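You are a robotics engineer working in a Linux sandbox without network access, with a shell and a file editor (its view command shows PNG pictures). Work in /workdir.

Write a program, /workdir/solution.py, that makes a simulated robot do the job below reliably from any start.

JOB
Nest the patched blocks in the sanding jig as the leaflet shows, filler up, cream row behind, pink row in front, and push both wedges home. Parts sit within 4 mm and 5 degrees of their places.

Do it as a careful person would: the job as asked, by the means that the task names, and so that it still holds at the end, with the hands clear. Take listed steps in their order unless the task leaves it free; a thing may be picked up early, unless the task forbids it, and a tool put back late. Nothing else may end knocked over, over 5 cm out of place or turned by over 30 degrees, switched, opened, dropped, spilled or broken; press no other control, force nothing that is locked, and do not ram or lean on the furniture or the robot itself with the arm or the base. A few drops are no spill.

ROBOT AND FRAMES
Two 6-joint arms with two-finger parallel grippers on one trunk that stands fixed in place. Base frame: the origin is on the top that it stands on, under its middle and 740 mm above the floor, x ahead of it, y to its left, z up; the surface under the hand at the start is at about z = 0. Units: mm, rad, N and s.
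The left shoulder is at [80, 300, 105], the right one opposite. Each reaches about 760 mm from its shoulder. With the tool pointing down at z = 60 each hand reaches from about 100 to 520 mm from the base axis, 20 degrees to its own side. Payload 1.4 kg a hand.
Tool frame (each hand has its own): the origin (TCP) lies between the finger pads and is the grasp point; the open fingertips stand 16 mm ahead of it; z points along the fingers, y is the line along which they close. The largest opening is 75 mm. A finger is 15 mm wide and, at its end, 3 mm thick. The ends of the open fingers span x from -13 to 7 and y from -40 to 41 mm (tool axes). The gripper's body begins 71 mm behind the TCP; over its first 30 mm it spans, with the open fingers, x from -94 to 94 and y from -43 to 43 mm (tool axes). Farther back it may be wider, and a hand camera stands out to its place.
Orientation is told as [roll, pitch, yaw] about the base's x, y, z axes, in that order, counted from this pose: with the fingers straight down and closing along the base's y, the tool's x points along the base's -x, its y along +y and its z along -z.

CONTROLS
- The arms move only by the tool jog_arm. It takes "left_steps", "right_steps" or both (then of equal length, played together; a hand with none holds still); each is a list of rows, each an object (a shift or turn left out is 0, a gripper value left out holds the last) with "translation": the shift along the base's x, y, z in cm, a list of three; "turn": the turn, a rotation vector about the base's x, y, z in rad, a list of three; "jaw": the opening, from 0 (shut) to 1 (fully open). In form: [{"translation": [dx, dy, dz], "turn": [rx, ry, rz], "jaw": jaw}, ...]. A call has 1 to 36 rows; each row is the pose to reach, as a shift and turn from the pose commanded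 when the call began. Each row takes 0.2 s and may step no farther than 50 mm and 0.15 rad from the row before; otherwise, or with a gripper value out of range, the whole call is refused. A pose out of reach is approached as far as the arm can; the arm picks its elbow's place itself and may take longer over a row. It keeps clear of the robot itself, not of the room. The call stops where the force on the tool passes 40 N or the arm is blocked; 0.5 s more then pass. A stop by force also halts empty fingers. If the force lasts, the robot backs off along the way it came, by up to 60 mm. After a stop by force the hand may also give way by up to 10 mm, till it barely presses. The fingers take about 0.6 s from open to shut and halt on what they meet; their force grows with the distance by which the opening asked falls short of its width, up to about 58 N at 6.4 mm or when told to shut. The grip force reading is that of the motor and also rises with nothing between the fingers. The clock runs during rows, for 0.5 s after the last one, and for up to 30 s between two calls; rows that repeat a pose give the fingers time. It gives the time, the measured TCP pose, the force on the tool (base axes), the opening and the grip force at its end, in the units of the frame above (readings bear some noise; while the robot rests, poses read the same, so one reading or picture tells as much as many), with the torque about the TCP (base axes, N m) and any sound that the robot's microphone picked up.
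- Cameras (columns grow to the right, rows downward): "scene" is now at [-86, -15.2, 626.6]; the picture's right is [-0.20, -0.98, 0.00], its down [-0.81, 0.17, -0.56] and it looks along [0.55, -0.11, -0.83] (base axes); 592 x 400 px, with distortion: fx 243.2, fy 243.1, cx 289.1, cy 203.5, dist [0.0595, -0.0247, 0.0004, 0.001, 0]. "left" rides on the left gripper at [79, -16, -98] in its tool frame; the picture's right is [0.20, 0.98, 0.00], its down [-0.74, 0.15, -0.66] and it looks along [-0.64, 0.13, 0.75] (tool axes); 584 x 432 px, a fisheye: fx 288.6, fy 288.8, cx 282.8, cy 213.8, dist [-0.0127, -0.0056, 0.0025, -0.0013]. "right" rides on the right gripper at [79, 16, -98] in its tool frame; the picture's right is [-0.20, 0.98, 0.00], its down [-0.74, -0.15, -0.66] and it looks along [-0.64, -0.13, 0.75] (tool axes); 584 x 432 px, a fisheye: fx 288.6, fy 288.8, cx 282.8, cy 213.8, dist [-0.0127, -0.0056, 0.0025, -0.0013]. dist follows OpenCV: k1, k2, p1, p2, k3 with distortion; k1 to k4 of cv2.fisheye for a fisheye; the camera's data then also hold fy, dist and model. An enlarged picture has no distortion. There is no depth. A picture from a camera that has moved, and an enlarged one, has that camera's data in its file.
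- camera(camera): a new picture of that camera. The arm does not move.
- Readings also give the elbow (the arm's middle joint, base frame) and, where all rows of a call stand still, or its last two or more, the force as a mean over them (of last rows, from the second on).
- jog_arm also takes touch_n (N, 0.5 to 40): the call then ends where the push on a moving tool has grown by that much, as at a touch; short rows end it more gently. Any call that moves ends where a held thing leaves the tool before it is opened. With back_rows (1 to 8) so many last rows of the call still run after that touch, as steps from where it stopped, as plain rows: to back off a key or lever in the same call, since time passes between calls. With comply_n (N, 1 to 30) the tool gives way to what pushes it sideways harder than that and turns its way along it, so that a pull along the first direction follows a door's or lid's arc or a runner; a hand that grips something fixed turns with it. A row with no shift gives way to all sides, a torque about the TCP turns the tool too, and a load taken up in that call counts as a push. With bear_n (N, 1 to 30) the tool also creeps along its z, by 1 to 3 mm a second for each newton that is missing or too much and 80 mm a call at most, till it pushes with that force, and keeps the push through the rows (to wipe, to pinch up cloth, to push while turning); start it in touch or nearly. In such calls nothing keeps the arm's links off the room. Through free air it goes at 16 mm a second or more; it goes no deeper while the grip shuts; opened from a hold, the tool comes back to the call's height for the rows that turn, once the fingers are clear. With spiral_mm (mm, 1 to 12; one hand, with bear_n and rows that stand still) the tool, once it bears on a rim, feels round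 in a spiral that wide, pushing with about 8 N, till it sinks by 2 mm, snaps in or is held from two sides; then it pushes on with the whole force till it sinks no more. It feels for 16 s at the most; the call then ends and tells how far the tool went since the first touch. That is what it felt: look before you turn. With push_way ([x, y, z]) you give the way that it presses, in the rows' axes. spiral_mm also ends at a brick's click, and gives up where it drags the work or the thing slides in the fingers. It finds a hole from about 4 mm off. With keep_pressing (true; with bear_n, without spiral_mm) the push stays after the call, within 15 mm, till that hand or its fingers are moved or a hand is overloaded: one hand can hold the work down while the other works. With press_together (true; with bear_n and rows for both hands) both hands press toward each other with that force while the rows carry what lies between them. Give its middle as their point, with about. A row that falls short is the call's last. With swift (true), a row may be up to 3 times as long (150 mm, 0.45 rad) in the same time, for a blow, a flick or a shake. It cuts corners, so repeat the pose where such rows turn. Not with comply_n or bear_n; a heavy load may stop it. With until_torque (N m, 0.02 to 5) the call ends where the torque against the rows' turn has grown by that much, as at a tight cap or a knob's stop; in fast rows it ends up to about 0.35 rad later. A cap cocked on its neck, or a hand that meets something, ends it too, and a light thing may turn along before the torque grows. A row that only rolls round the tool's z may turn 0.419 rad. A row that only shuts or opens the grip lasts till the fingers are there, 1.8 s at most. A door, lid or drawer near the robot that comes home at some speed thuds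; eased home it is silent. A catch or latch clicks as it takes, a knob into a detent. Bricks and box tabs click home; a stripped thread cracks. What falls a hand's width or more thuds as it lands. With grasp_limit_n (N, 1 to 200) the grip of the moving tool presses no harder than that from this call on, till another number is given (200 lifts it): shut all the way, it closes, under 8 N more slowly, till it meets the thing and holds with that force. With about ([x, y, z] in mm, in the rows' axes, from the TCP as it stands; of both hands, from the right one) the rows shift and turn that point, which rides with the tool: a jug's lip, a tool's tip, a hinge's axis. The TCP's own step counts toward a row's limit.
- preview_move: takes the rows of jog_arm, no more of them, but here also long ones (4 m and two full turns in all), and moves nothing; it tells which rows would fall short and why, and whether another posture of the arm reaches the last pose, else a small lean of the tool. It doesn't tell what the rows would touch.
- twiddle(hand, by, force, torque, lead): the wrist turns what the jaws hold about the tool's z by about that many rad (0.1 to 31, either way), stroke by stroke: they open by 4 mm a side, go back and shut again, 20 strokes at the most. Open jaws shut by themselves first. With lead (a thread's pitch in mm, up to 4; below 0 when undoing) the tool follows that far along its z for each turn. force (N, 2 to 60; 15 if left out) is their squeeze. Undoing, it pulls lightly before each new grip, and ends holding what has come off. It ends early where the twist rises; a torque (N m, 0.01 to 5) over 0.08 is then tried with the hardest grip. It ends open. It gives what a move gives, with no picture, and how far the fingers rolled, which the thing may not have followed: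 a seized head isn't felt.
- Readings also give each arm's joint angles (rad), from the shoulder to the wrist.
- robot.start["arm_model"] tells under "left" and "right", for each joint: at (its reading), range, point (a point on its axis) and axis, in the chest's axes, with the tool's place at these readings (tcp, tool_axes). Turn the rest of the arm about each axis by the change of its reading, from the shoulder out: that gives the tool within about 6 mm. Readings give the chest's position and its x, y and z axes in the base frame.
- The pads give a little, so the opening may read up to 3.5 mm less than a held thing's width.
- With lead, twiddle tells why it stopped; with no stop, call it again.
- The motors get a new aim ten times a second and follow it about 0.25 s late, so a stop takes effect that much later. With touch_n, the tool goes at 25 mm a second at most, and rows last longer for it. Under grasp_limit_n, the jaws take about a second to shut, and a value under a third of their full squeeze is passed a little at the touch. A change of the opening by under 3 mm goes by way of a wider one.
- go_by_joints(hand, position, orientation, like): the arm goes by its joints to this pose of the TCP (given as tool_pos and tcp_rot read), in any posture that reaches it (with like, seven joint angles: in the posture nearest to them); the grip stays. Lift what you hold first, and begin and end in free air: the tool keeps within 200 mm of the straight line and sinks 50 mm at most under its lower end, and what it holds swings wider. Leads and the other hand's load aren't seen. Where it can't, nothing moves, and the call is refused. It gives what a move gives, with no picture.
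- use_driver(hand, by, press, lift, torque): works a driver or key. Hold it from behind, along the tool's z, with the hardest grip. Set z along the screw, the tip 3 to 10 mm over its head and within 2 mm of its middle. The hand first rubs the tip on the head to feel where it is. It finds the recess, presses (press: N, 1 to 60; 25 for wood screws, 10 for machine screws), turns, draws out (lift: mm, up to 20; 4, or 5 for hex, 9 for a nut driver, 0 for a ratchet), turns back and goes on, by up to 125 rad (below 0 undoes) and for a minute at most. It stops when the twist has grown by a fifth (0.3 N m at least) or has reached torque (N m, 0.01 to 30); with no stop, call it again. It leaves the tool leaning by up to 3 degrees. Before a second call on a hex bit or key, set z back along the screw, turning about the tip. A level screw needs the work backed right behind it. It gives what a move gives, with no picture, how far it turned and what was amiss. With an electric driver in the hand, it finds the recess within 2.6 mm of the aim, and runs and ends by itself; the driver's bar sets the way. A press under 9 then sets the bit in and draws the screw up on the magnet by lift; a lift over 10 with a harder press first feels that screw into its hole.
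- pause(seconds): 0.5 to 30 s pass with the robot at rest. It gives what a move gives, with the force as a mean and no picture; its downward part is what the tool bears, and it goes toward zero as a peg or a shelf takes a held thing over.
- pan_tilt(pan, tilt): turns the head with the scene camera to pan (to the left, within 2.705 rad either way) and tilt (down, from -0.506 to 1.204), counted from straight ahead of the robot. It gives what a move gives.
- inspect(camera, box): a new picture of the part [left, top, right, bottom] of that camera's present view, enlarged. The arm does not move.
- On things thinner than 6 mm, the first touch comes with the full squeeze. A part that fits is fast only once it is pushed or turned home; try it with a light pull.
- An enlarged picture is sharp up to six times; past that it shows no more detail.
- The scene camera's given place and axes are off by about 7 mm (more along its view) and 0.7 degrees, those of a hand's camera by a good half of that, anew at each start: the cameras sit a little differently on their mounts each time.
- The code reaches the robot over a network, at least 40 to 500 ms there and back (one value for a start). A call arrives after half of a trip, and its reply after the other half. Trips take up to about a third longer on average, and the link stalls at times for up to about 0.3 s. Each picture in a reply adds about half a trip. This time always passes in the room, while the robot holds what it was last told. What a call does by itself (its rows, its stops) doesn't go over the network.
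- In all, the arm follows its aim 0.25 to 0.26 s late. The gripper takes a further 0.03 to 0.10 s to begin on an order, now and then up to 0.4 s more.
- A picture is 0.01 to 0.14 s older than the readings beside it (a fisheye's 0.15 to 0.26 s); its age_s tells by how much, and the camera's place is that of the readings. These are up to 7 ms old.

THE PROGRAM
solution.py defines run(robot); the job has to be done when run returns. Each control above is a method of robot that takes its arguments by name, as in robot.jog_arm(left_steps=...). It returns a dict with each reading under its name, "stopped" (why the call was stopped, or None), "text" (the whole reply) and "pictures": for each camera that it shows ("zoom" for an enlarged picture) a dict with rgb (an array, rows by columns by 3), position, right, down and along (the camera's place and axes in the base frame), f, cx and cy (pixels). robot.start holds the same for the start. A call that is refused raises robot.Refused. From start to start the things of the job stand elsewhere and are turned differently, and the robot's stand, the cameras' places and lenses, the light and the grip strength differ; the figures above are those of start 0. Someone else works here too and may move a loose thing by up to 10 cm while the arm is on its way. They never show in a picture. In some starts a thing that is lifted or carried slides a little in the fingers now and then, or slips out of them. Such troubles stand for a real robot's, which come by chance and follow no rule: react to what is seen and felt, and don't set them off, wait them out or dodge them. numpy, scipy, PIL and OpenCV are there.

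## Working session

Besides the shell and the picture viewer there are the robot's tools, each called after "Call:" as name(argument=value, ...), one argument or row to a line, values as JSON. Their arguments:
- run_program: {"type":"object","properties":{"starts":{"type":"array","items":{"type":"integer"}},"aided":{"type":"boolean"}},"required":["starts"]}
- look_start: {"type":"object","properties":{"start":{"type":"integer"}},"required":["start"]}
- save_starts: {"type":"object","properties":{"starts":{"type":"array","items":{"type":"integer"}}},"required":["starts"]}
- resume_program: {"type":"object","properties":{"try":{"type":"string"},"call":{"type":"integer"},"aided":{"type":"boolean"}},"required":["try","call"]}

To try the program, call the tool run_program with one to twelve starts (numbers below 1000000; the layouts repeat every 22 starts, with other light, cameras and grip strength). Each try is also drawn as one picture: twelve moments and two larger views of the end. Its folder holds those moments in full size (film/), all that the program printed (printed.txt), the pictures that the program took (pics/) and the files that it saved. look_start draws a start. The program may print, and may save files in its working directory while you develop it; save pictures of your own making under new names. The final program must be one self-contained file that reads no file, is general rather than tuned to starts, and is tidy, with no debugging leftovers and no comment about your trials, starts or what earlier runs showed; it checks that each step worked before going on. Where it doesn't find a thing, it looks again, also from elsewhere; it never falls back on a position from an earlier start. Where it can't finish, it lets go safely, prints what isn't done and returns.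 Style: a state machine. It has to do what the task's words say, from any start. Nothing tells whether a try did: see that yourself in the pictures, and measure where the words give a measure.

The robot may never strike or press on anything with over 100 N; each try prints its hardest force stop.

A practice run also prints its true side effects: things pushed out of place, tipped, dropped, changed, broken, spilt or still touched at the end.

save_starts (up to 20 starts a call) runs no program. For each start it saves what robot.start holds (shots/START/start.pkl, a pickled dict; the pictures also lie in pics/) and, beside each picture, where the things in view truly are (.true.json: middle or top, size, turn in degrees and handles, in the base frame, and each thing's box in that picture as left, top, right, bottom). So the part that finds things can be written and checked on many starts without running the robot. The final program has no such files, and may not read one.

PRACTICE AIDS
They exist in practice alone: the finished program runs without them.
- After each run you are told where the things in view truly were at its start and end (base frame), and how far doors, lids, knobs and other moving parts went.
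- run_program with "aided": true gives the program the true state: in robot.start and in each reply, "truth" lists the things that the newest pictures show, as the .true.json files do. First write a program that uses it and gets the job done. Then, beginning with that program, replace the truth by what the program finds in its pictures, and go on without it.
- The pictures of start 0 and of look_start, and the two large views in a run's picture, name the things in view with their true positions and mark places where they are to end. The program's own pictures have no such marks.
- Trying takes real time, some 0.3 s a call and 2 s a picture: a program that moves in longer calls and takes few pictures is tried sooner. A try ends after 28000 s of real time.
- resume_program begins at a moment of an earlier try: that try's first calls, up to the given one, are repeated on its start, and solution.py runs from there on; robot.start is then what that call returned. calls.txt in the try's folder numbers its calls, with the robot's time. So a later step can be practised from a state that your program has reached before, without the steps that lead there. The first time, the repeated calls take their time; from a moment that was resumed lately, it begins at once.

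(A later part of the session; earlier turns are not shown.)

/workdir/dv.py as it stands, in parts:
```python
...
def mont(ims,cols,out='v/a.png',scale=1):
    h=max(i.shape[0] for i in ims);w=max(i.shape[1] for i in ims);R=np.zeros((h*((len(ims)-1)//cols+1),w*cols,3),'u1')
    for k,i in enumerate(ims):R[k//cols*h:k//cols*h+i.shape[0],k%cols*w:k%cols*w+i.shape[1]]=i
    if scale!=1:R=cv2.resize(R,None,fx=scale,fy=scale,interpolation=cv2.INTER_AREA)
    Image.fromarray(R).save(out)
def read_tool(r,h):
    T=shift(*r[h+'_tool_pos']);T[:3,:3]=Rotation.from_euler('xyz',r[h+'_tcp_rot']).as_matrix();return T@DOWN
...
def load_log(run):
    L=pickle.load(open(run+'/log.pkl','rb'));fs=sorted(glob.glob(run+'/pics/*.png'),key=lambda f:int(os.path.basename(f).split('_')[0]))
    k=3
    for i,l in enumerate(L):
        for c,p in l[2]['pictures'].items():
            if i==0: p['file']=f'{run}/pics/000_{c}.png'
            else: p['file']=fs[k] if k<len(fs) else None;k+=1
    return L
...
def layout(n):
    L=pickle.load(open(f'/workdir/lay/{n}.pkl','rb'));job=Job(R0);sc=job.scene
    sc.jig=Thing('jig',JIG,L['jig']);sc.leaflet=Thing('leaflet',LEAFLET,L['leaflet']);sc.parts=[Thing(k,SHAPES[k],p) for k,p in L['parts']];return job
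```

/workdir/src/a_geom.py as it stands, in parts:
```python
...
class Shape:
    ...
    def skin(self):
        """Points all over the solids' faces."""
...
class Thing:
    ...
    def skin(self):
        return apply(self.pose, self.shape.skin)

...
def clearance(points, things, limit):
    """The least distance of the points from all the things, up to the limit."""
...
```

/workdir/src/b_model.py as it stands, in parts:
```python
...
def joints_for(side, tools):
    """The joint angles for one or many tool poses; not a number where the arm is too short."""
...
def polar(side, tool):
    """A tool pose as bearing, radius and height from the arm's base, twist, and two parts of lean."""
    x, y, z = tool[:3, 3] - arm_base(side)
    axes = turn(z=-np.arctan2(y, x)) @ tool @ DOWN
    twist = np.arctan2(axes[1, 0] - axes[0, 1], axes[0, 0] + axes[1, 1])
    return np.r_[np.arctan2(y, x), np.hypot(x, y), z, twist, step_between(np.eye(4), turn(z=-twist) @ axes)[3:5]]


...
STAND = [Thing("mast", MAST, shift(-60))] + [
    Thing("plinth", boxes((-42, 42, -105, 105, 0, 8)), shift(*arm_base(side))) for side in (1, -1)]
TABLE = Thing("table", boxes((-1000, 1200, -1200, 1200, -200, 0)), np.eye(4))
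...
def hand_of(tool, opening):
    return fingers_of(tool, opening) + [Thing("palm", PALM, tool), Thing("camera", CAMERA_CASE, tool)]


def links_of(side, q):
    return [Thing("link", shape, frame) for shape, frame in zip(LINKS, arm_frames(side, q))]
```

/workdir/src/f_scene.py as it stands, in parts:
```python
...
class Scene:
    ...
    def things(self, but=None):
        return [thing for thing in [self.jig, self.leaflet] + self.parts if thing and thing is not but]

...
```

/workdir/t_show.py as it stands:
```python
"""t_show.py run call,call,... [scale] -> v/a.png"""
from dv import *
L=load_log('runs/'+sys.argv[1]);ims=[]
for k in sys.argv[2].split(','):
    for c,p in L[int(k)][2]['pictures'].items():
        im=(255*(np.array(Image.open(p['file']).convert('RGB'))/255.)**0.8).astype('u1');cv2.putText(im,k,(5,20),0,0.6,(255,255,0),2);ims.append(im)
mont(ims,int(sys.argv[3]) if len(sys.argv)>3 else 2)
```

View /workdir/v/a.png

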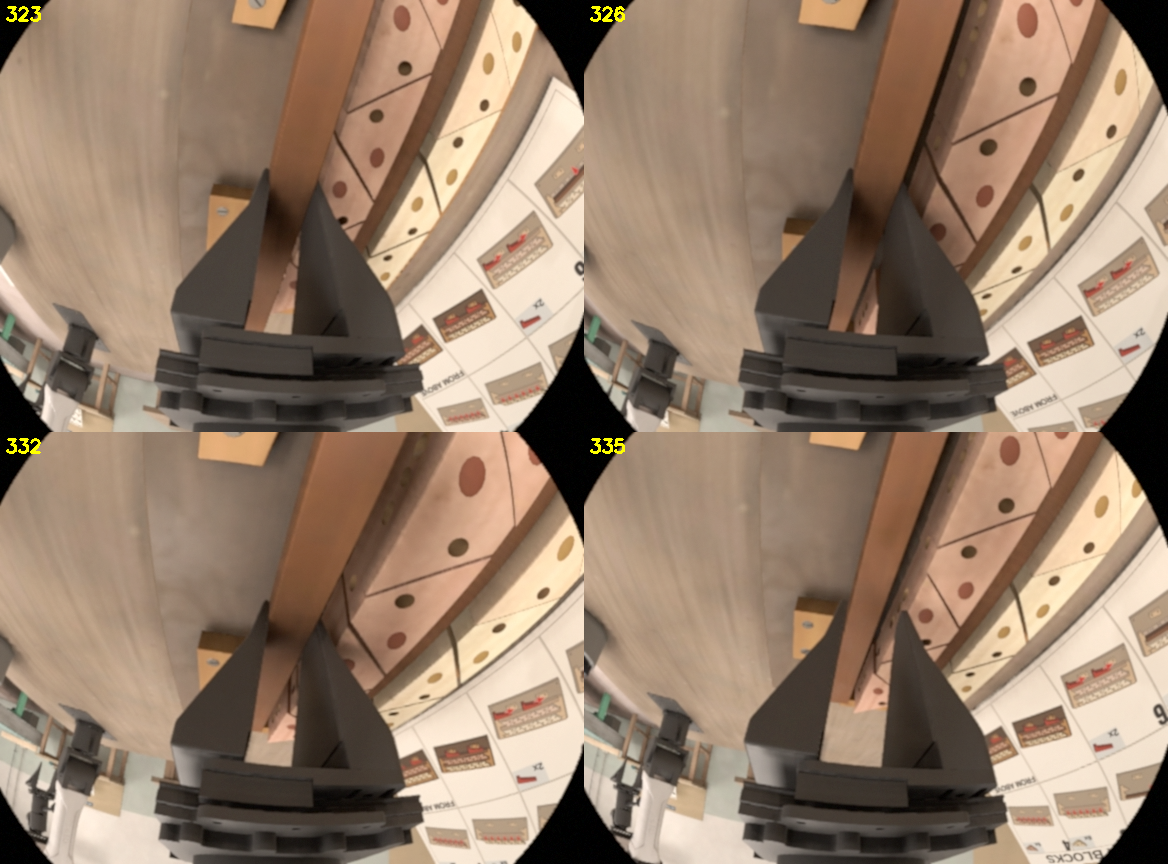

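```bash
cd /workdir && awk -F'[][]' '$2>=312 && $2<=362' runs/015_start2/trace.txt | grep -E "PUSHED|track bar|part bar|PLAN|TROUB|INSPECT" | cut -c1-230; grep -h "INSPECT" runs/015_start{0,7,10,19}/trace.txt | cut -c1-400 | sed -n '1,8p'
```

```text
[314] track bar [-317.75 -103.53   60.11] [-1.    0.58 -0.4 ] 1.00 99.09
[314] PLAN front bar approach left bar [-317.75 -103.53   60.11] [-113.   -0.   90.] 36 [ -1.22 252.89  24.    -0.87  -0.    -0.  ] [ -0.43 320.48  42.    -1.14  -0.    -0.  ]
[316] track bar [-317.41 -103.72   60.15] [ 0.34 -0.19  0.05] 1.00 96.47
[323] track bar [-46.66   1.22 -90.14] [-0.02  0.    0.04] 0.97 64.00
[326] track bar [-46.77   1.22 -90.25] [-0.11  0.   -0.12] 0.98 56.00
[328] track bar [-46.78   1.22 -90.21] [-0.01  0.    0.04] 1.00 54.00
[330] track bar [-46.79   1.22 -90.21] [-0.  0.  0.] 1.00 54.00
[332] track bar [-46.77   1.22 -90.16] [0.02 0.   0.04] 1.00 55.00
[335] track bar [-46.72   1.22 -90.17] [ 0.05 -0.   -0.  ] 1.00 66.00
[335] track bar [-113.68   -3.52   90.65] [-0.57  0.03 -0.08] 0.98 108.32
[335] TROUBLE the bar doesn't lie where it was put
[348] track bar [-46.35   0.74 -90.  ] [ 0.37 -0.49  0.16] 0.94 111.06
[348] track bar [-113.65    0.32   90.85] [-0.52  3.88  0.12] 0.99 549.85
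[348] PLAN front bar push left bar [-113.65    0.32   90.85] [ -0.46 300.94  41.    -1.11  -0.    -0.  ] [ -0.44 316.85  41.    -1.14  -0.    -0.  ] [-113.65    0.32   90.85]
[351] track bar [-46.48   0.74 -90.11] [-0.14  0.   -0.11] 0.98 75.30
[351] track bar [-113.6     0.32   90.74] [ 0.05 -0.   -0.11] 1.00 89.50
[353] PUSHED 3.44 [ 3.44  1.42  0.89 -0.42  4.7   1.25]
[355] track bar [-46.56   0.74 -90.16] [-0.08  0.   -0.05] 0.99 71.00
[355] track bar [-102.54    0.     90.03] [-0.54  0.    0.03] 0.99 84.10
[360] track bar [-46.25   0.43 -90.04] [ 0.31 -0.31  0.12] 0.95 95.20
[360] track bar [-102.31    0.8    89.97] [ 0.24  0.8  -0.06] 1.00 387.70
[360] INSPECT [(-0.2, 0.4, -0.0), (0.1, 0.8, 0.1), (-0.2, 2.0, -0.2), (-0.4, -1.1, -0.3), (-0.2, -2.4, -0.1), (-0.3, -0.4, -0.1), (-0.0, 2.1, -0.3), (-0.6, -0.7, -0.2), (-0.4, -1.6, -0.1), (-0.2, 0.2, -0.1), (-0.3, 1.2, -0.2), (-0
[360] PLAN left wedge approach left wedge [  72.07  198.09 -130.88] [-140.   25.  -90.] 37.70 [  0.1  476.78  30.98   0.76   0.    -0.26] [ -0.43 298.84  48.98   1.99   0.    -0.26]
[285] INSPECT [(-0.3, -0.7, -0.0), (0.0, 0.6, -0.0), (-0.1, 1.2, -0.3), (-0.4, -0.4, -0.1), (-0.1, 0.1, 0.3), (-0.2, -0.8, 0.1), (-0.0, 0.4, -0.0), (-1.4, -1.7, -0.3), (-0.8, -2.2, -0.3), (-0.1, 0.6, -0.1), (-0.4, 1.7, -0.5), (-0.3, 1.8, -0.1), (-0.6, -0.7, -0.6), (-0.7, -0.2, -0.2)]
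[366] INSPECT [(-0.3, -0.7, -0.0), (0.0, 0.6, -0.0), (-0.0, -0.3, 0.2), (-0.4, -0.4, -0.1), (-0.3, 0.7, -0.0), (-0.2, -0.8, 0.1), (-0.0, 0.4, -0.0), (-0.5, -0.9, -0.2), (-0.2, -1.4, -0.1), (-0.1, 0.8, -0.1), (-0.3, 0.6, -0.0), (-0.1, 2.0, 0.0), (-0.4, -0.5, 0.1), (-0.3, 0.0, 0.0), (-0.3, 1.5, -0.3), (-0.2, 3.0, -0.2)]
[310] INSPECT [(-0.2, 0.8, -0.0), (0.1, -0.2, 0.1), (-0.0, 0.6, -0.2), (-0.1, -0.3, -0.2), (0.1, -1.3, 0.1), (-0.3, -1.0, -0.0), (0.0, -0.9, 0.1), (-0.4, -0.6, 0.2), (-0.1, -0.9, 0.0), (0.0, 0.8, 0.1), (-0.7, 2.1, -0.1), (-0.3, 0.3, 0.5), (-0.4, 0.6, 0.4), (-0.5, 0.7, 0.1)]
[372] INSPECT [(-0.2, 0.8, -0.0), (0.1, -0.2, 0.1), (-0.1, 0.5, -0.1), (-0.1, -0.2, -0.2), (0.2, -1.3, 0.1), (-0.3, -1.0, -0.0), (0.1, -0.9, 0.1), (-0.2, -0.7, 0.0), (-0.0, -0.9, -0.1), (0.1, 0.9, 0.2), (-0.0, 1.8, -0.2), (0.1, 0.4, 0.0), (-0.3, 0.6, 0.1), (-0.1, 0.9, -0.0), (0.1, 3.2, -0.2), (0.2, 3.2, -0.0)]
[377] INSPECT [(-0.3, 0.5, -0.1), (0.1, -0.1, 0.1), (-0.1, 0.7, -0.3), (-0.7, 0.2, -0.1), (-0.1, 0.6, 0.0), (-0.4, -1.2, -0.1), (-0.0, 0.1, -0.1), (-0.9, -1.5, -0.0), (-0.4, -2.3, -0.3), (0.2, 0.3, -0.1), (-0.4, 0.2, -0.2), (-0.1, -0.7, -0.1), (-0.5, -1.3, -0.1), (-0.4, 0.4, -0.1)]
[455] INSPECT [(-0.0, 0.2, -0.0), (0.1, -0.0, 0.0), (0.1, -0.6, 0.1), (-0.2, 0.2, -0.0), (-0.1, 0.7, 0.0), (-0.1, -1.0, -0.0), (0.1, 0.1, -0.0), (-0.2, -0.9, 0.0), (-0.0, -1.9, -0.1), (0.2, 0.6, 0.0), (-0.2, 0.5, -0.1), (0.2, -0.5, 0.0), (-0.2, -1.1, 0.1), (0.1, 0.6, -0.0), (0.1, 2.3, -0.2), (0.0, 2.5, -0.3)]
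[585] INSPECT [(-0.3, 0.5, -0.0), (-0.0, 0.7, 0.0), (-0.1, 2.1, -0.1), (-0.3, -0.8, -0.0), (-0.1, -0.1, -0.0), (-0.2, -0.4, -0.1), (0.0, 1.0, 0.0), (-0.3, -0.9, 0.1), (0.0, -0.4, 0.1), (-0.0, 0.7, 0.1), (-0.2, 0.4, 0.0), (-0.0, 0.8, 0.0), (-0.2, -0.6, 0.0), (-0.2, 0.3, -0.0)]
[638] INSPECT [(-0.2, 0.5, -0.0), (-0.0, 0.7, -0.0), (-0.1, 2.1, -0.1), (-0.3, -0.7, -0.0), (-0.2, -1.5, -0.1), (-0.2, -0.3, -0.1), (0.0, 1.0, 0.0), (-0.2, -0.9, 0.0), (0.0, -0.5, 0.0), (0.0, 0.8, 0.1), (-0.2, 1.0, -0.1), (0.0, 0.9, 0.0), (-0.2, -0.6, 0.0), (-0.1, 0.5, -0.0), (-0.0, 2.9, -0.2), (0.1, 2.0, 0.1)]
```

```bash
cd /workdir && for s in 2 7 10 19; do echo "== $s"; grep -n "TROUBLE" runs/015_start$s/trace.txt | cut -c1-150; done; echo; n=$(grep -n "TROUBLE" runs/015_start10/trace.txt | head -1 | cut -d: -f1); sed -n "$((n-14)),$((n+3))p" runs/015_start10/trace.txt | grep -E "PLAN|send|TROUB" | cut -c1-220; grep -E "PLAN|TROUB" runs/015_start10/trace.txt | grep -B1 -A1 TROUB | cut -c1-220
```

```text
== 2
228:[125] TROUBLE the left arm was stopped: stopped in row 22 (left hand): the held thing left the tool; the commanded pose is now the measured one
355:[175] TROUBLE the left arm was stopped: stopped in row 8 (left hand): the held thing left the tool; the commanded pose is now the measured one
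863:[335] TROUBLE the bar doesn't lie where it was put
== 7
502:[225] TROUBLE the pink block is not between the fingers
== 10
744:[307] TROUBLE the right arm doesn't reach
779:[322] TROUBLE the right arm doesn't reach
814:[337] TROUBLE the right arm doesn't reach
== 19
84:[53] TROUBLE the right arm is held back

[304] PLAN front bar approach right bar [-387.99   79.27   94.24] [-113.    0.   90.] 36 [  1.51 293.46  24.45   0.13  -0.    -0.09] [  0.63 360.34  42.45   0.94   0.    -0.09]
[305] send right 14 50 {} None [-1.18 -1.51 -0.23 -0.05  0.06  0.21] [0.2, -0.6, 1.5] 50.30
[307] send right 5 36 {} None [ 0.55 -3.07 21.07 -0.32  0.07 -0.21] [1.1, 0.8, 1.6] 36.30
[307] TROUBLE the right arm doesn't reach
[308] send right 3 42.30 {} None [-0.4  -0.1  -1.3   0.17  0.01  0.11] [0.6, 2.2, 0.3] 42.20
[309] send right 7 None {} None [ 0.62  2.34 -1.15  0.28  0.02 -0.11] [0.1, 1.3, -0.3] 42.20
[304] PLAN front bar approach right bar [-387.99   79.27   94.24] [-113.    0.   90.] 36 [  1.51 293.46  24.45   0.13  -0.    -0.09] [  0.63 360.34  42.45   0.94   0.    -0.09]
[307] TROUBLE the right arm doesn't reach
[318] PLAN front bar approach right bar [-387.99   79.27   94.24] [-113.    0.   90.] 36 [  1.5  258.77  24.45   0.14  -0.    -0.09] [  0.55 340.74  42.45   1.02   0.    -0.09]
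[322] TROUBLE the right arm doesn't reach
[333] PLAN front bar approach right bar [-387.99   79.24   94.24] [-113.    0.  -90.] 36 [  1.53 330.26  24.38   0.11  -0.     0.09] [  0.55 342.32  42.38  -2.13  -0.     0.09]
[337] TROUBLE the right arm doesn't reach
[348] PLAN front bar approach right bar [-387.99   79.29   94.24] [-113.    0.   90.] 36 [  1.49 255.85  25.05   0.14  -0.    -0.35] [  0.54 339.19  43.05   1.03   0.    -0.35]
```

```bash
cd /workdir && for s in 19 7; do n=$(grep -n "TROUBLE" runs/015_start$s/trace.txt | head -1 | cut -d: -f1); sed -n "$((n-24)),$((n+2))p" runs/015_start$s/trace.txt | grep -E "PLAN|send|TROUB|held" | cut -c1-200; echo; done
```

```text
[40] send right 3 None {'touch_n': 12.0} None [-0.49  0.25  1.41 -0.24  0.05 -0.16] [0.8, 0.2, 0.7] 35.20
[41] send right 3 48.80 {} None [-0.89  0.45  1.11 -0.31  0.13 -0.18] [0.5, 0.4, 1.3] 49.20
[42] send right 7 None {} None [-0.37  0.01 -1.56  0.   -0.    0.  ] [0.5, 0.7, -1.8] 49.20
[43] PLAN None approach right pink [-204.84 -396.92  -80.74] [-245. -280. -120.] 51.80 [ -0.26 598.32  31.05  -0.36   0.    -0.7 ] [ -0.2  481.75  31.05  -1.11  -0.    -0.7 ]
[44] send right 13 51.80 {} None [-1.66  0.94  0.26  0.5   0.26  0.04] [-3.5, 0.9, -1.7] 52.10
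[46] send right 3 51.80 {} None [-0.9   0.75 -0.54  0.27 -0.02  0.02] [2.1, -0.6, 0.1] 52.10
[47] send right 6 None {'touch_n': 12.0} None [-0.43  0.6   1.87  0.27 -0.09  0.06] [0.2, -0.5, 1.2] 52.10
[48] send right 3 0 {'grasp_limit_n': 40.0} None [ 0.97 -0.7   1.87  0.1  -0.39 -0.02] [2.7, -0.9, 2.7] 35.30
[49] send right 9 None {} None [-0.39 -0.4   0.35  0.1  -0.25 -0.09] [-3.9, 0.4, -0.7] 35.30
[50] held 0.93 1 [-0.58 -0.04 -0.56  0.08  0.01 -0.11]
[51] send right 13 None {} None [ 0.83 -0.12 -1.87  0.37  0.02  0.26] [4.6, 0.1, 0.6] 35.30
[52] held 0.91 1 [ 0.03 -0.06 -0.06  0.17 -0.11 -0.03]
[53] send right 5 None {} None [ 1.55 -5.97 12.68 -3.02 -0.82 -0.16] [-1.2, 2.5, 11.2] 35.40
[53] TROUBLE the right arm is held back
[54] send right 10 None {} None [ 0.33  0.45 -1.99  0.06  0.01  0.06] [-0.3, 0.5, 0.1] 35.40

[216] send left 3 48.80 {} None [-1.73 -1.25 -0.37 -0.47  0.4  -0.12] [1.0, -1.1, 0.3] 49.30
[217] send left 5 None {} None [ 0.03 -0.77  0.7  -0.29 -0.23 -0.12] [-3.6, 3.8, -1.7] 49.30
[218] PLAN pink block 2 from the left approach right pink [-217.35 -277.76 -114.32] [-74.    75.35 -90.  ] 51.80 [ -1.05 287.52  38.5   -0.95   0.     0.  ] [  0.34 306.82  56.5   -1.92  -0.     0.  ]
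[219] send left 36 49.30 {} None [ 0.94  1.68 -1.16  0.23  0.13 -0.43] [-1.8, 2.2, 0.6] 49.30
[220] send left 4 49.30 {} None [-0.31  0.96 -0.99  0.16 -0.04 -0.16] [0.5, -0.2, 0.4] 49.30
[221] send right 15 51.80 {} None [-1.88  0.84  1.2  -0.17  0.03  0.15] [1.1, 0.1, 0.4] 52.00
[223] send right 5 51.80 {} None [-0.46  1.45  1.63 -0.14  0.01  0.3 ] [0.1, 0.8, 0.6] 52.00
[224] send right 5 None {'touch_n': 12.0} None [-0.27  1.11  1.36 -0.14  0.01  0.24] [0.5, -1.1, 1.6] 52.00
[225] send right 3 0 {'grasp_limit_n': 40.0} None [-0.67  1.01  0.46  0.16  0.12  0.  ] [0.2, 0.4, 0.3] 0.00
[225] TROUBLE the pink block is not between the fingers
[226] send right 7 None {} None [ 0.27  0.13 -1.27  0.01  0.   -0.  ] [0.1, -0.2, -0.9] 0.00
```

```bash
cd /workdir && cat > /tmp/q.py <<'EOF'
import sys;sys.path.insert(0,'/workdir')
from dv import *
L=load_log('/workdir/runs/015_start10')
for k in (307,322,337): print(L[k][2]['text'][:420].replace('\n',' '));print()
EOF
python3 /tmp/q.py; awk -F'[][]' '$2>=221 && $2<=240' runs/015_start7/trace.txt | grep -E "track pink|locate|part pink|PLAN" | cut -c1-150;  awk -F'[][]' '$2>=51 && $2<=62' runs/015_start19/trace.txt | grep -E "locate|PLAN|send" | cut -c1-200; python3 - <<'EOF'
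import sys;sys.path.insert(0,'/workdir')
from dv import *
ims=[]
for run,k in (('015_start7',222),('015_start19',52)):
    L=load_log('/workdir/runs/'+run)
    for c,p in L[k][2]['pictures'].items(): ims.append((255*(np.array(Image.open(p['file']).convert('RGB'))/255.)**0.8).astype('u1'))
mont(ims,2,'/workdir/v/a.png')
EOF
```

```text
t: 704.8 left_tool_pos: [-155.6, 509.7, 128.1] left_tcp_rot: [-0.003, -0.117, 2.377] left_wrist_force: [0.2, 0.0, 0.5] left_torque: [-0.04, -0.02, 0.02] left_opening: 49.4 left_grasp_force: 0.0 left_joint angles: [-2.374, 0.169, 0.0, 1.616, 1.239, 1.567, 0.003] left_elbow: [15.6, 346.4, 366.7] right_tool_pos: [75.6, -4.9, 66.6] right_tcp_rot: [0.035, -0.14, 1.616] right_wrist_force: [1.1, 0.8, 1.6] right_torque: [0.0

t: 731.0 left_tool_pos: [-155.7, 509.8, 128.1] left_tcp_rot: [-0.005, -0.117, 2.377] left_wrist_force: [-0.7, -0.5, -0.5] left_torque: [-0.01, -0.03, 0.02] left_opening: 49.4 left_grasp_force: 0.0 left_joint angles: [-2.374, 0.168, 0.0, 1.616, 1.239, 1.567, 0.003] left_elbow: [15.6, 346.4, 366.7] right_tool_pos: [78.0, -34.9, 55.3] right_tcp_rot: [0.032, -0.149, 1.618] right_wrist_force: [0.0, -1.1, 1.4] right_torque

t: 757.6 left_tool_pos: [-155.7, 509.9, 128.1] left_tcp_rot: [-0.005, -0.119, 2.377] left_wrist_force: [-0.1, 0.3, -0.2] left_torque: [-0.01, -0.01, -0.03] left_opening: 49.4 left_grasp_force: 0.1 left_joint angles: [-2.374, 0.168, 0.0, 1.616, 1.239, 1.566, 0.003] left_elbow: [15.6, 346.4, 366.7] right_tool_pos: [74.6, 31.7, 65.9] right_tcp_rot: [0.036, 0.03, 1.616] right_wrist_force: [-1.0, 0.3, 1.2] right_torque: [

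[222] locate right 1.00 63.00 [ 0.2   0.02  0.09  0.04 -0.01  0.03] exp [0.93 0.93 0.62] left [0.83 1.22 0.83 0.25 0.28 0.15]
[222] track pink [-217.38 -277.99 -114.27] [-0.03 -0.23  0.05] 0.98 116.78
[236] track pink [-153.56  270.67  109.64] [0.03 0.01 0.01] 0.98 257.99
[236] track pink [-217.77 -277.85 -114.2 ] [-0.39  0.14  0.06] 0.01 204.10
[236] track pink [-178.84 -399.53  -81.52] [0.17 0.32 0.09] 1.00 80.87
[236] track pink [ -75.33 -123.94  -89.94] [ 0.04 -0.06 -0.07] 0.97 224.33
[236] track pink [-74.82 -75.39  90.18] [ 0.01 -0.03  0.15] 0.95 118.59
[236] track pink [-74.94 124.07  90.11] [0.18 0.14 0.13] 0.99 427.37
[238] locate right 0.98 85.08 [ 0.14  0.23 -0.11  0.03  0.    0.03] exp [0.93 0.94 0.63] left [1.15 0.84 0.78 0.23 0.25 0.24]
[238] part pink [-290.75 -320.36 -113.09] 0.00 0.99 117.60
[238] PLAN pink block 2 from the left approach right pink [-290.75 -320.36 -113.09] [-74.    75.35 -90.  ] 51.80 [ -1.34 299.79  38.5   -0.64   0.    
[240] locate right 0.96 124.60 [ 0.15  0.2  -0.14 -0.01  0.06  0.12] exp [0.93 0.94 0.63] left [0.89 0.85 0.81 0.23 0.24 0.2 ]
[240] track pink [-290.69 -320.64 -112.99] [ 0.06 -0.28  0.1 ] 0.99 117.04
[51] send right 13 None {} None [ 0.83 -0.12 -1.87  0.37  0.02  0.26] [4.6, 0.1, 0.6] 35.30
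[52] locate right 0.63 381.91 [-0.   -0.4  -1.63 -0.1  -0.05 -0.02] exp [1.07 1.24 0.79] left [0.29 0.19 0.26 0.14 0.05 0.08]
[53] send right 5 None {} None [ 1.55 -5.97 12.68 -3.02 -0.82 -0.16] [-1.2, 2.5, 11.2] 35.40
[54] send right 10 None {} None [ 0.33  0.45 -1.99  0.06  0.01  0.06] [-0.3, 0.5, 0.1] 35.40
[54] PLAN None carry right pink [-204.07 -398.87  -80.8 ] [-245. -280. -120.] 51.80 [ -0.26 600.41  31.05  -0.36  -0.    -0.7 ] [ -0.2  481.75  31.05  -1.11  -0.    -0.7 ]
[55] send right 5 None {} None [-1.35  0.23  2.06 -0.3   0.31  0.06] [0.2, 0.7, 0.1] 35.40
[56] locate right 0.64 389.73 [ 0.24  1.06 -0.3  -0.11 -0.13  0.12] exp [1.02 1.08 0.71] left [0.29 0.2  0.27 0.14 0.04 0.07]
[57] send right 5 None {} None [ 3.19 -4.78 10.2  -2.33 -1.1  -0.26] [-0.2, 2.9, 8.3] 35.40
[58] send right 3 None {'touch_n': 12.0} None [ 5.85 -3.86  8.1  -1.58 -1.59 -0.2 ] [1.1, 0.2, 7.8] 35.40
[59] send right 3 48.80 {} None [ 0.39 -1.32  1.9  -0.59 -0.27 -0.27] [-2.9, 0.6, -0.1] 49.40
[60] send right 7 None {} None [ 0.58 -0.16 -1.59  0.07  0.21 -0.02] [0.4, 0.8, -1.2] 49.40
[61] locate right 0.62 364.70 [ 0.11  1.14 -1.01  0.02  0.    0.09] exp [0.99 1.01 0.67] left [0.34 0.38 0.34 0.17 0.05 0.09]
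[62] send right 28 49.40 {} None [-0.83 -0.6  -0.32  0.04  0.21  0.02] [-0.6, -0.6, -1.3] 49.40
```

View /workdir/v/a.png

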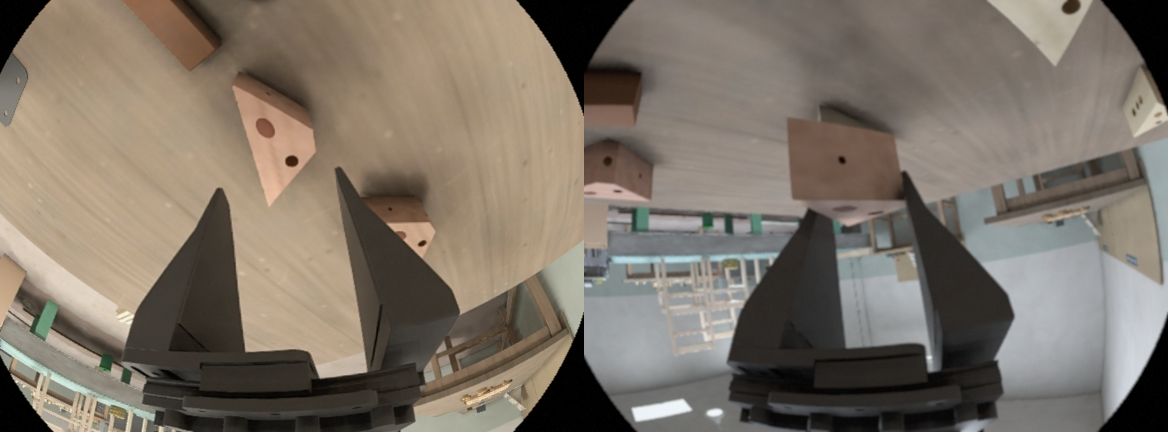

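```bash
cd /workdir && cat > /tmp/q.py <<'EOF'
import sys;sys.path.insert(0,'/workdir')
from dv import *
L=load_log('/workdir/runs/015_start10')
for k in (307,322,337):
    t=L[k][2]['text'];i=t.find('reach');print(t[max(0,i-200):i+250].replace('\n',' '));print()
    tool=read_tool(L[k][2],'right');print(polar(-1,tool))
    for h in hand_of(tool,36)+links_of(-1,joints_for(-1,tool)): print(h.kind,round(clearance(h.skin(),STAND[:1],99),1),end=' ')
    print()
L=load_log('/workdir/runs/015_start19')
for k in (53,57,58):
    tool=read_tool(L[k][2],'right');print(tool[:3,3],L[k][2]['right_wrist_force'],L[k][2]['right_torque'])
job=layout(19);sc=job.scene
for k in (53,57,58):
    tool=read_tool(L[k][2],'right')
    print([(h.kind,o.kind,round(c,1)) for h in hand_of(tool,36)+links_of(-1,joints_for(-1,tool)) for o in sc.things()+[TABLE] if (c:=clearance(h.skin(),[o],30))<30])
EOF
python3 /tmp/q.py
```

```text
6] right_torque: [0.01, 0.02, -0.03] right_opening: 36.3 right_grasp_force: 0.0 right_joint angles: [1.506, 0.154, 0.0, 1.878, 0.974, 1.52, -0.11] right_elbow: [63.8, -238.3, 368.2] right hand out of reach, approached as far as the arm can: row 2 (row 2: the arm would meet the robot's body; short by 10.0 mm and 0.0 rad) right joints allow a turn about the tool's z of: [1.222, -0.349] chest position: [-0.0, 0.2, 104.9] chest axes: [[1.0, 0.0, 0.0]

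[  1.52 295.51  66.6    0.1    0.03  -0.14]
finger 27.8 finger 86.8 palm 22.0 camera 34.1 link 99 link 99 link 31.7 link 33.1 
 right_torque: [0.02, 0.02, -0.01] right_opening: 36.1 right_grasp_force: 0.0 right_joint angles: [1.492, 0.045, 0.0, 2.044, 0.909, 1.522, -0.124] right_elbow: [61.6, -267.6, 370.0] right hand out of reach, approached as far as the arm can: row 3 (row 3: the arm would meet the robot's body; short by 6.0 mm and 0.0 rad) right joints allow a turn about the tool's z of: [1.745, -0.175] chest position: [-0.0, 0.2, 104.9] chest axes: [[1.0, 0.0, 0.0],

[  1.5  265.71  55.3    0.12   0.03  -0.15]
finger 30.0 finger 89.1 palm 24.0 camera 36.3 link 99 link 99 link 34.4 link 34.2 
right_torque: [0.02, -0.01, -0.01] right_opening: 36.0 right_grasp_force: 0.0 right_joint angles: [1.524, 0.449, 0.0, 1.515, 1.211, 1.538, -0.093] right_elbow: [66.8, -166.5, 345.7] right hand out of reach, approached as far as the arm can: row 2 (row 2: the arm would meet the robot's body; short by 10.0 mm and 0.0 rad) right joints allow a turn about the tool's z of: [0.698, -1.047] chest position: [-0.0, 0.2, 104.9] chest axes: [[1.0, 0.0, 0.0]

[  1.53 332.02  65.9    0.09   0.04   0.03]
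finger 26.8 finger 85.8 palm 22.9 camera 32.6 link 99 link 50.7 link 24.5 link 32.4 
[ 535.4 -414.5   50.2] [-1.2, 2.5, 11.2] [-0.31, 0.14, -0.1]
[ 536.7 -415.6   47.2] [-0.2, 2.9, 8.3] [-0.31, 0.12, -0.04]
[ 539.3 -414.7   34.1] [1.1, 0.2, 7.8] [0.14, 0.19, 0.01]
[('finger', 'pink', np.float64(21.7)), ('finger', 'pink', np.float64(11.0)), ('camera', 'jig', np.float64(21.2)), ('camera', 'cream', np.float64(17.6)), ('camera', 'pink', np.float64(19.2)), ('link', 'table', np.float64(0.0))]
[('finger', 'pink', np.float64(22.2)), ('finger', 'pink', np.float64(10.0)), ('camera', 'jig', np.float64(26.9)), ('camera', 'cream', np.float64(16.6)), ('camera', 'pink', np.float64(20.9)), ('link', 'table', np.float64(0.0))]
[('finger', 'pink', np.float64(20.6)), ('finger', 'table', np.float64(18.4)), ('finger', 'pink', np.float64(6.8)), ('finger', 'table', np.float64(17.0)), ('camera', 'jig', np.float64(15.4)), ('camera', 'cream', np.float64(13.4)), ('camera', 'pink', np.float64(12.1)), ('camera', 'bar', np.float64(28.0)), ('link', 'table', np.float64(0.0))]
```

```bash
cd /workdir && awk -F'[][]' '$2>=1 && $2<=100' runs/015_start19/trace.txt | grep -E "part (cream|pink|bar|wedge)|PLAN|TROUB" | cut -c1-130 | head -34; python3 t_show.py 015_start19 45,50,56,61 2
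```

```text
[20] part bar [-224.38   43.44   91.13] 0.00 0.99 642.69
[20] part bar [-336.39  -18.88  103.1 ] 0.00 1.00 265.25
[20] part wedge [  83.88  224.43 -116.84] 0.00 1.00 418.16
[20] part wedge [  31.12 -276.66  -97.6 ] 0.00 0.99 233.65
[20] part cream [-145.25  378.22 -134.47] 0.00 0.99 346.40
[20] part pink [-121.48  272.62  102.69] 0.00 0.98 245.73
[20] part cream [ -47.13 -423.21  -91.64] 0.00 0.98 236.14
[20] part pink [-221.91 -243.57 -112.36] 0.00 1.00 216.26
[20] part pink [-244.19  416.1    94.74] 0.00 0.94 268.51
[20] part pink [ -66.28 -317.04  100.39] 0.00 0.96 231.50
[20] part cream [-36.45 255.03  96.45] 0.00 0.97 199.45
[20] part cream [-354.26 -252.44   91.09] 0.00 0.98 159.15
[20] part pink [ 15.7  374.96 -62.04] 0.00 0.98 148.04
[20] part cream [-143.54 -250.22  -72.14] 0.00 0.95 152.88
[20] part cream [-273.82  276.59  -65.62] 0.00 0.99 112.12
[20] part pink [-204.84 -396.92  -80.74] 0.00 0.99 74.22
[29] PLAN None approach right pink [-221.91 -243.57 -112.36] [-385. -175.  -90.] 51.80 [ -0.13 467.33  31.78  -1.05   0.    -0.17]
[43] PLAN None approach right pink [-204.84 -396.92  -80.74] [-245. -280. -120.] 51.80 [ -0.26 598.32  31.05  -0.36   0.    -0.7 ]
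[53] TROUBLE the right arm is held back
[54] PLAN None carry right pink [-204.07 -398.87  -80.8 ] [-245. -280. -120.] 51.80 [ -0.26 600.41  31.05  -0.36  -0.    -0.7 ] [ 
[71] part cream [-302.94 -340.62   96.78] 0.00 0.99 112.92
[71] PLAN None approach right cream [-143.53 -250.23  -72.16] [-350. -245. -120.] 51.80 [ -0.02 519.42  31.99  -0.46  -0.    -0.44
[85] PLAN None slide right pink [ -66.28 -317.04  100.38] [ -0.07 649.94  29.1    1.63  -0.7   -0.  ] [  0.02 602.55  29.1    1.55
```

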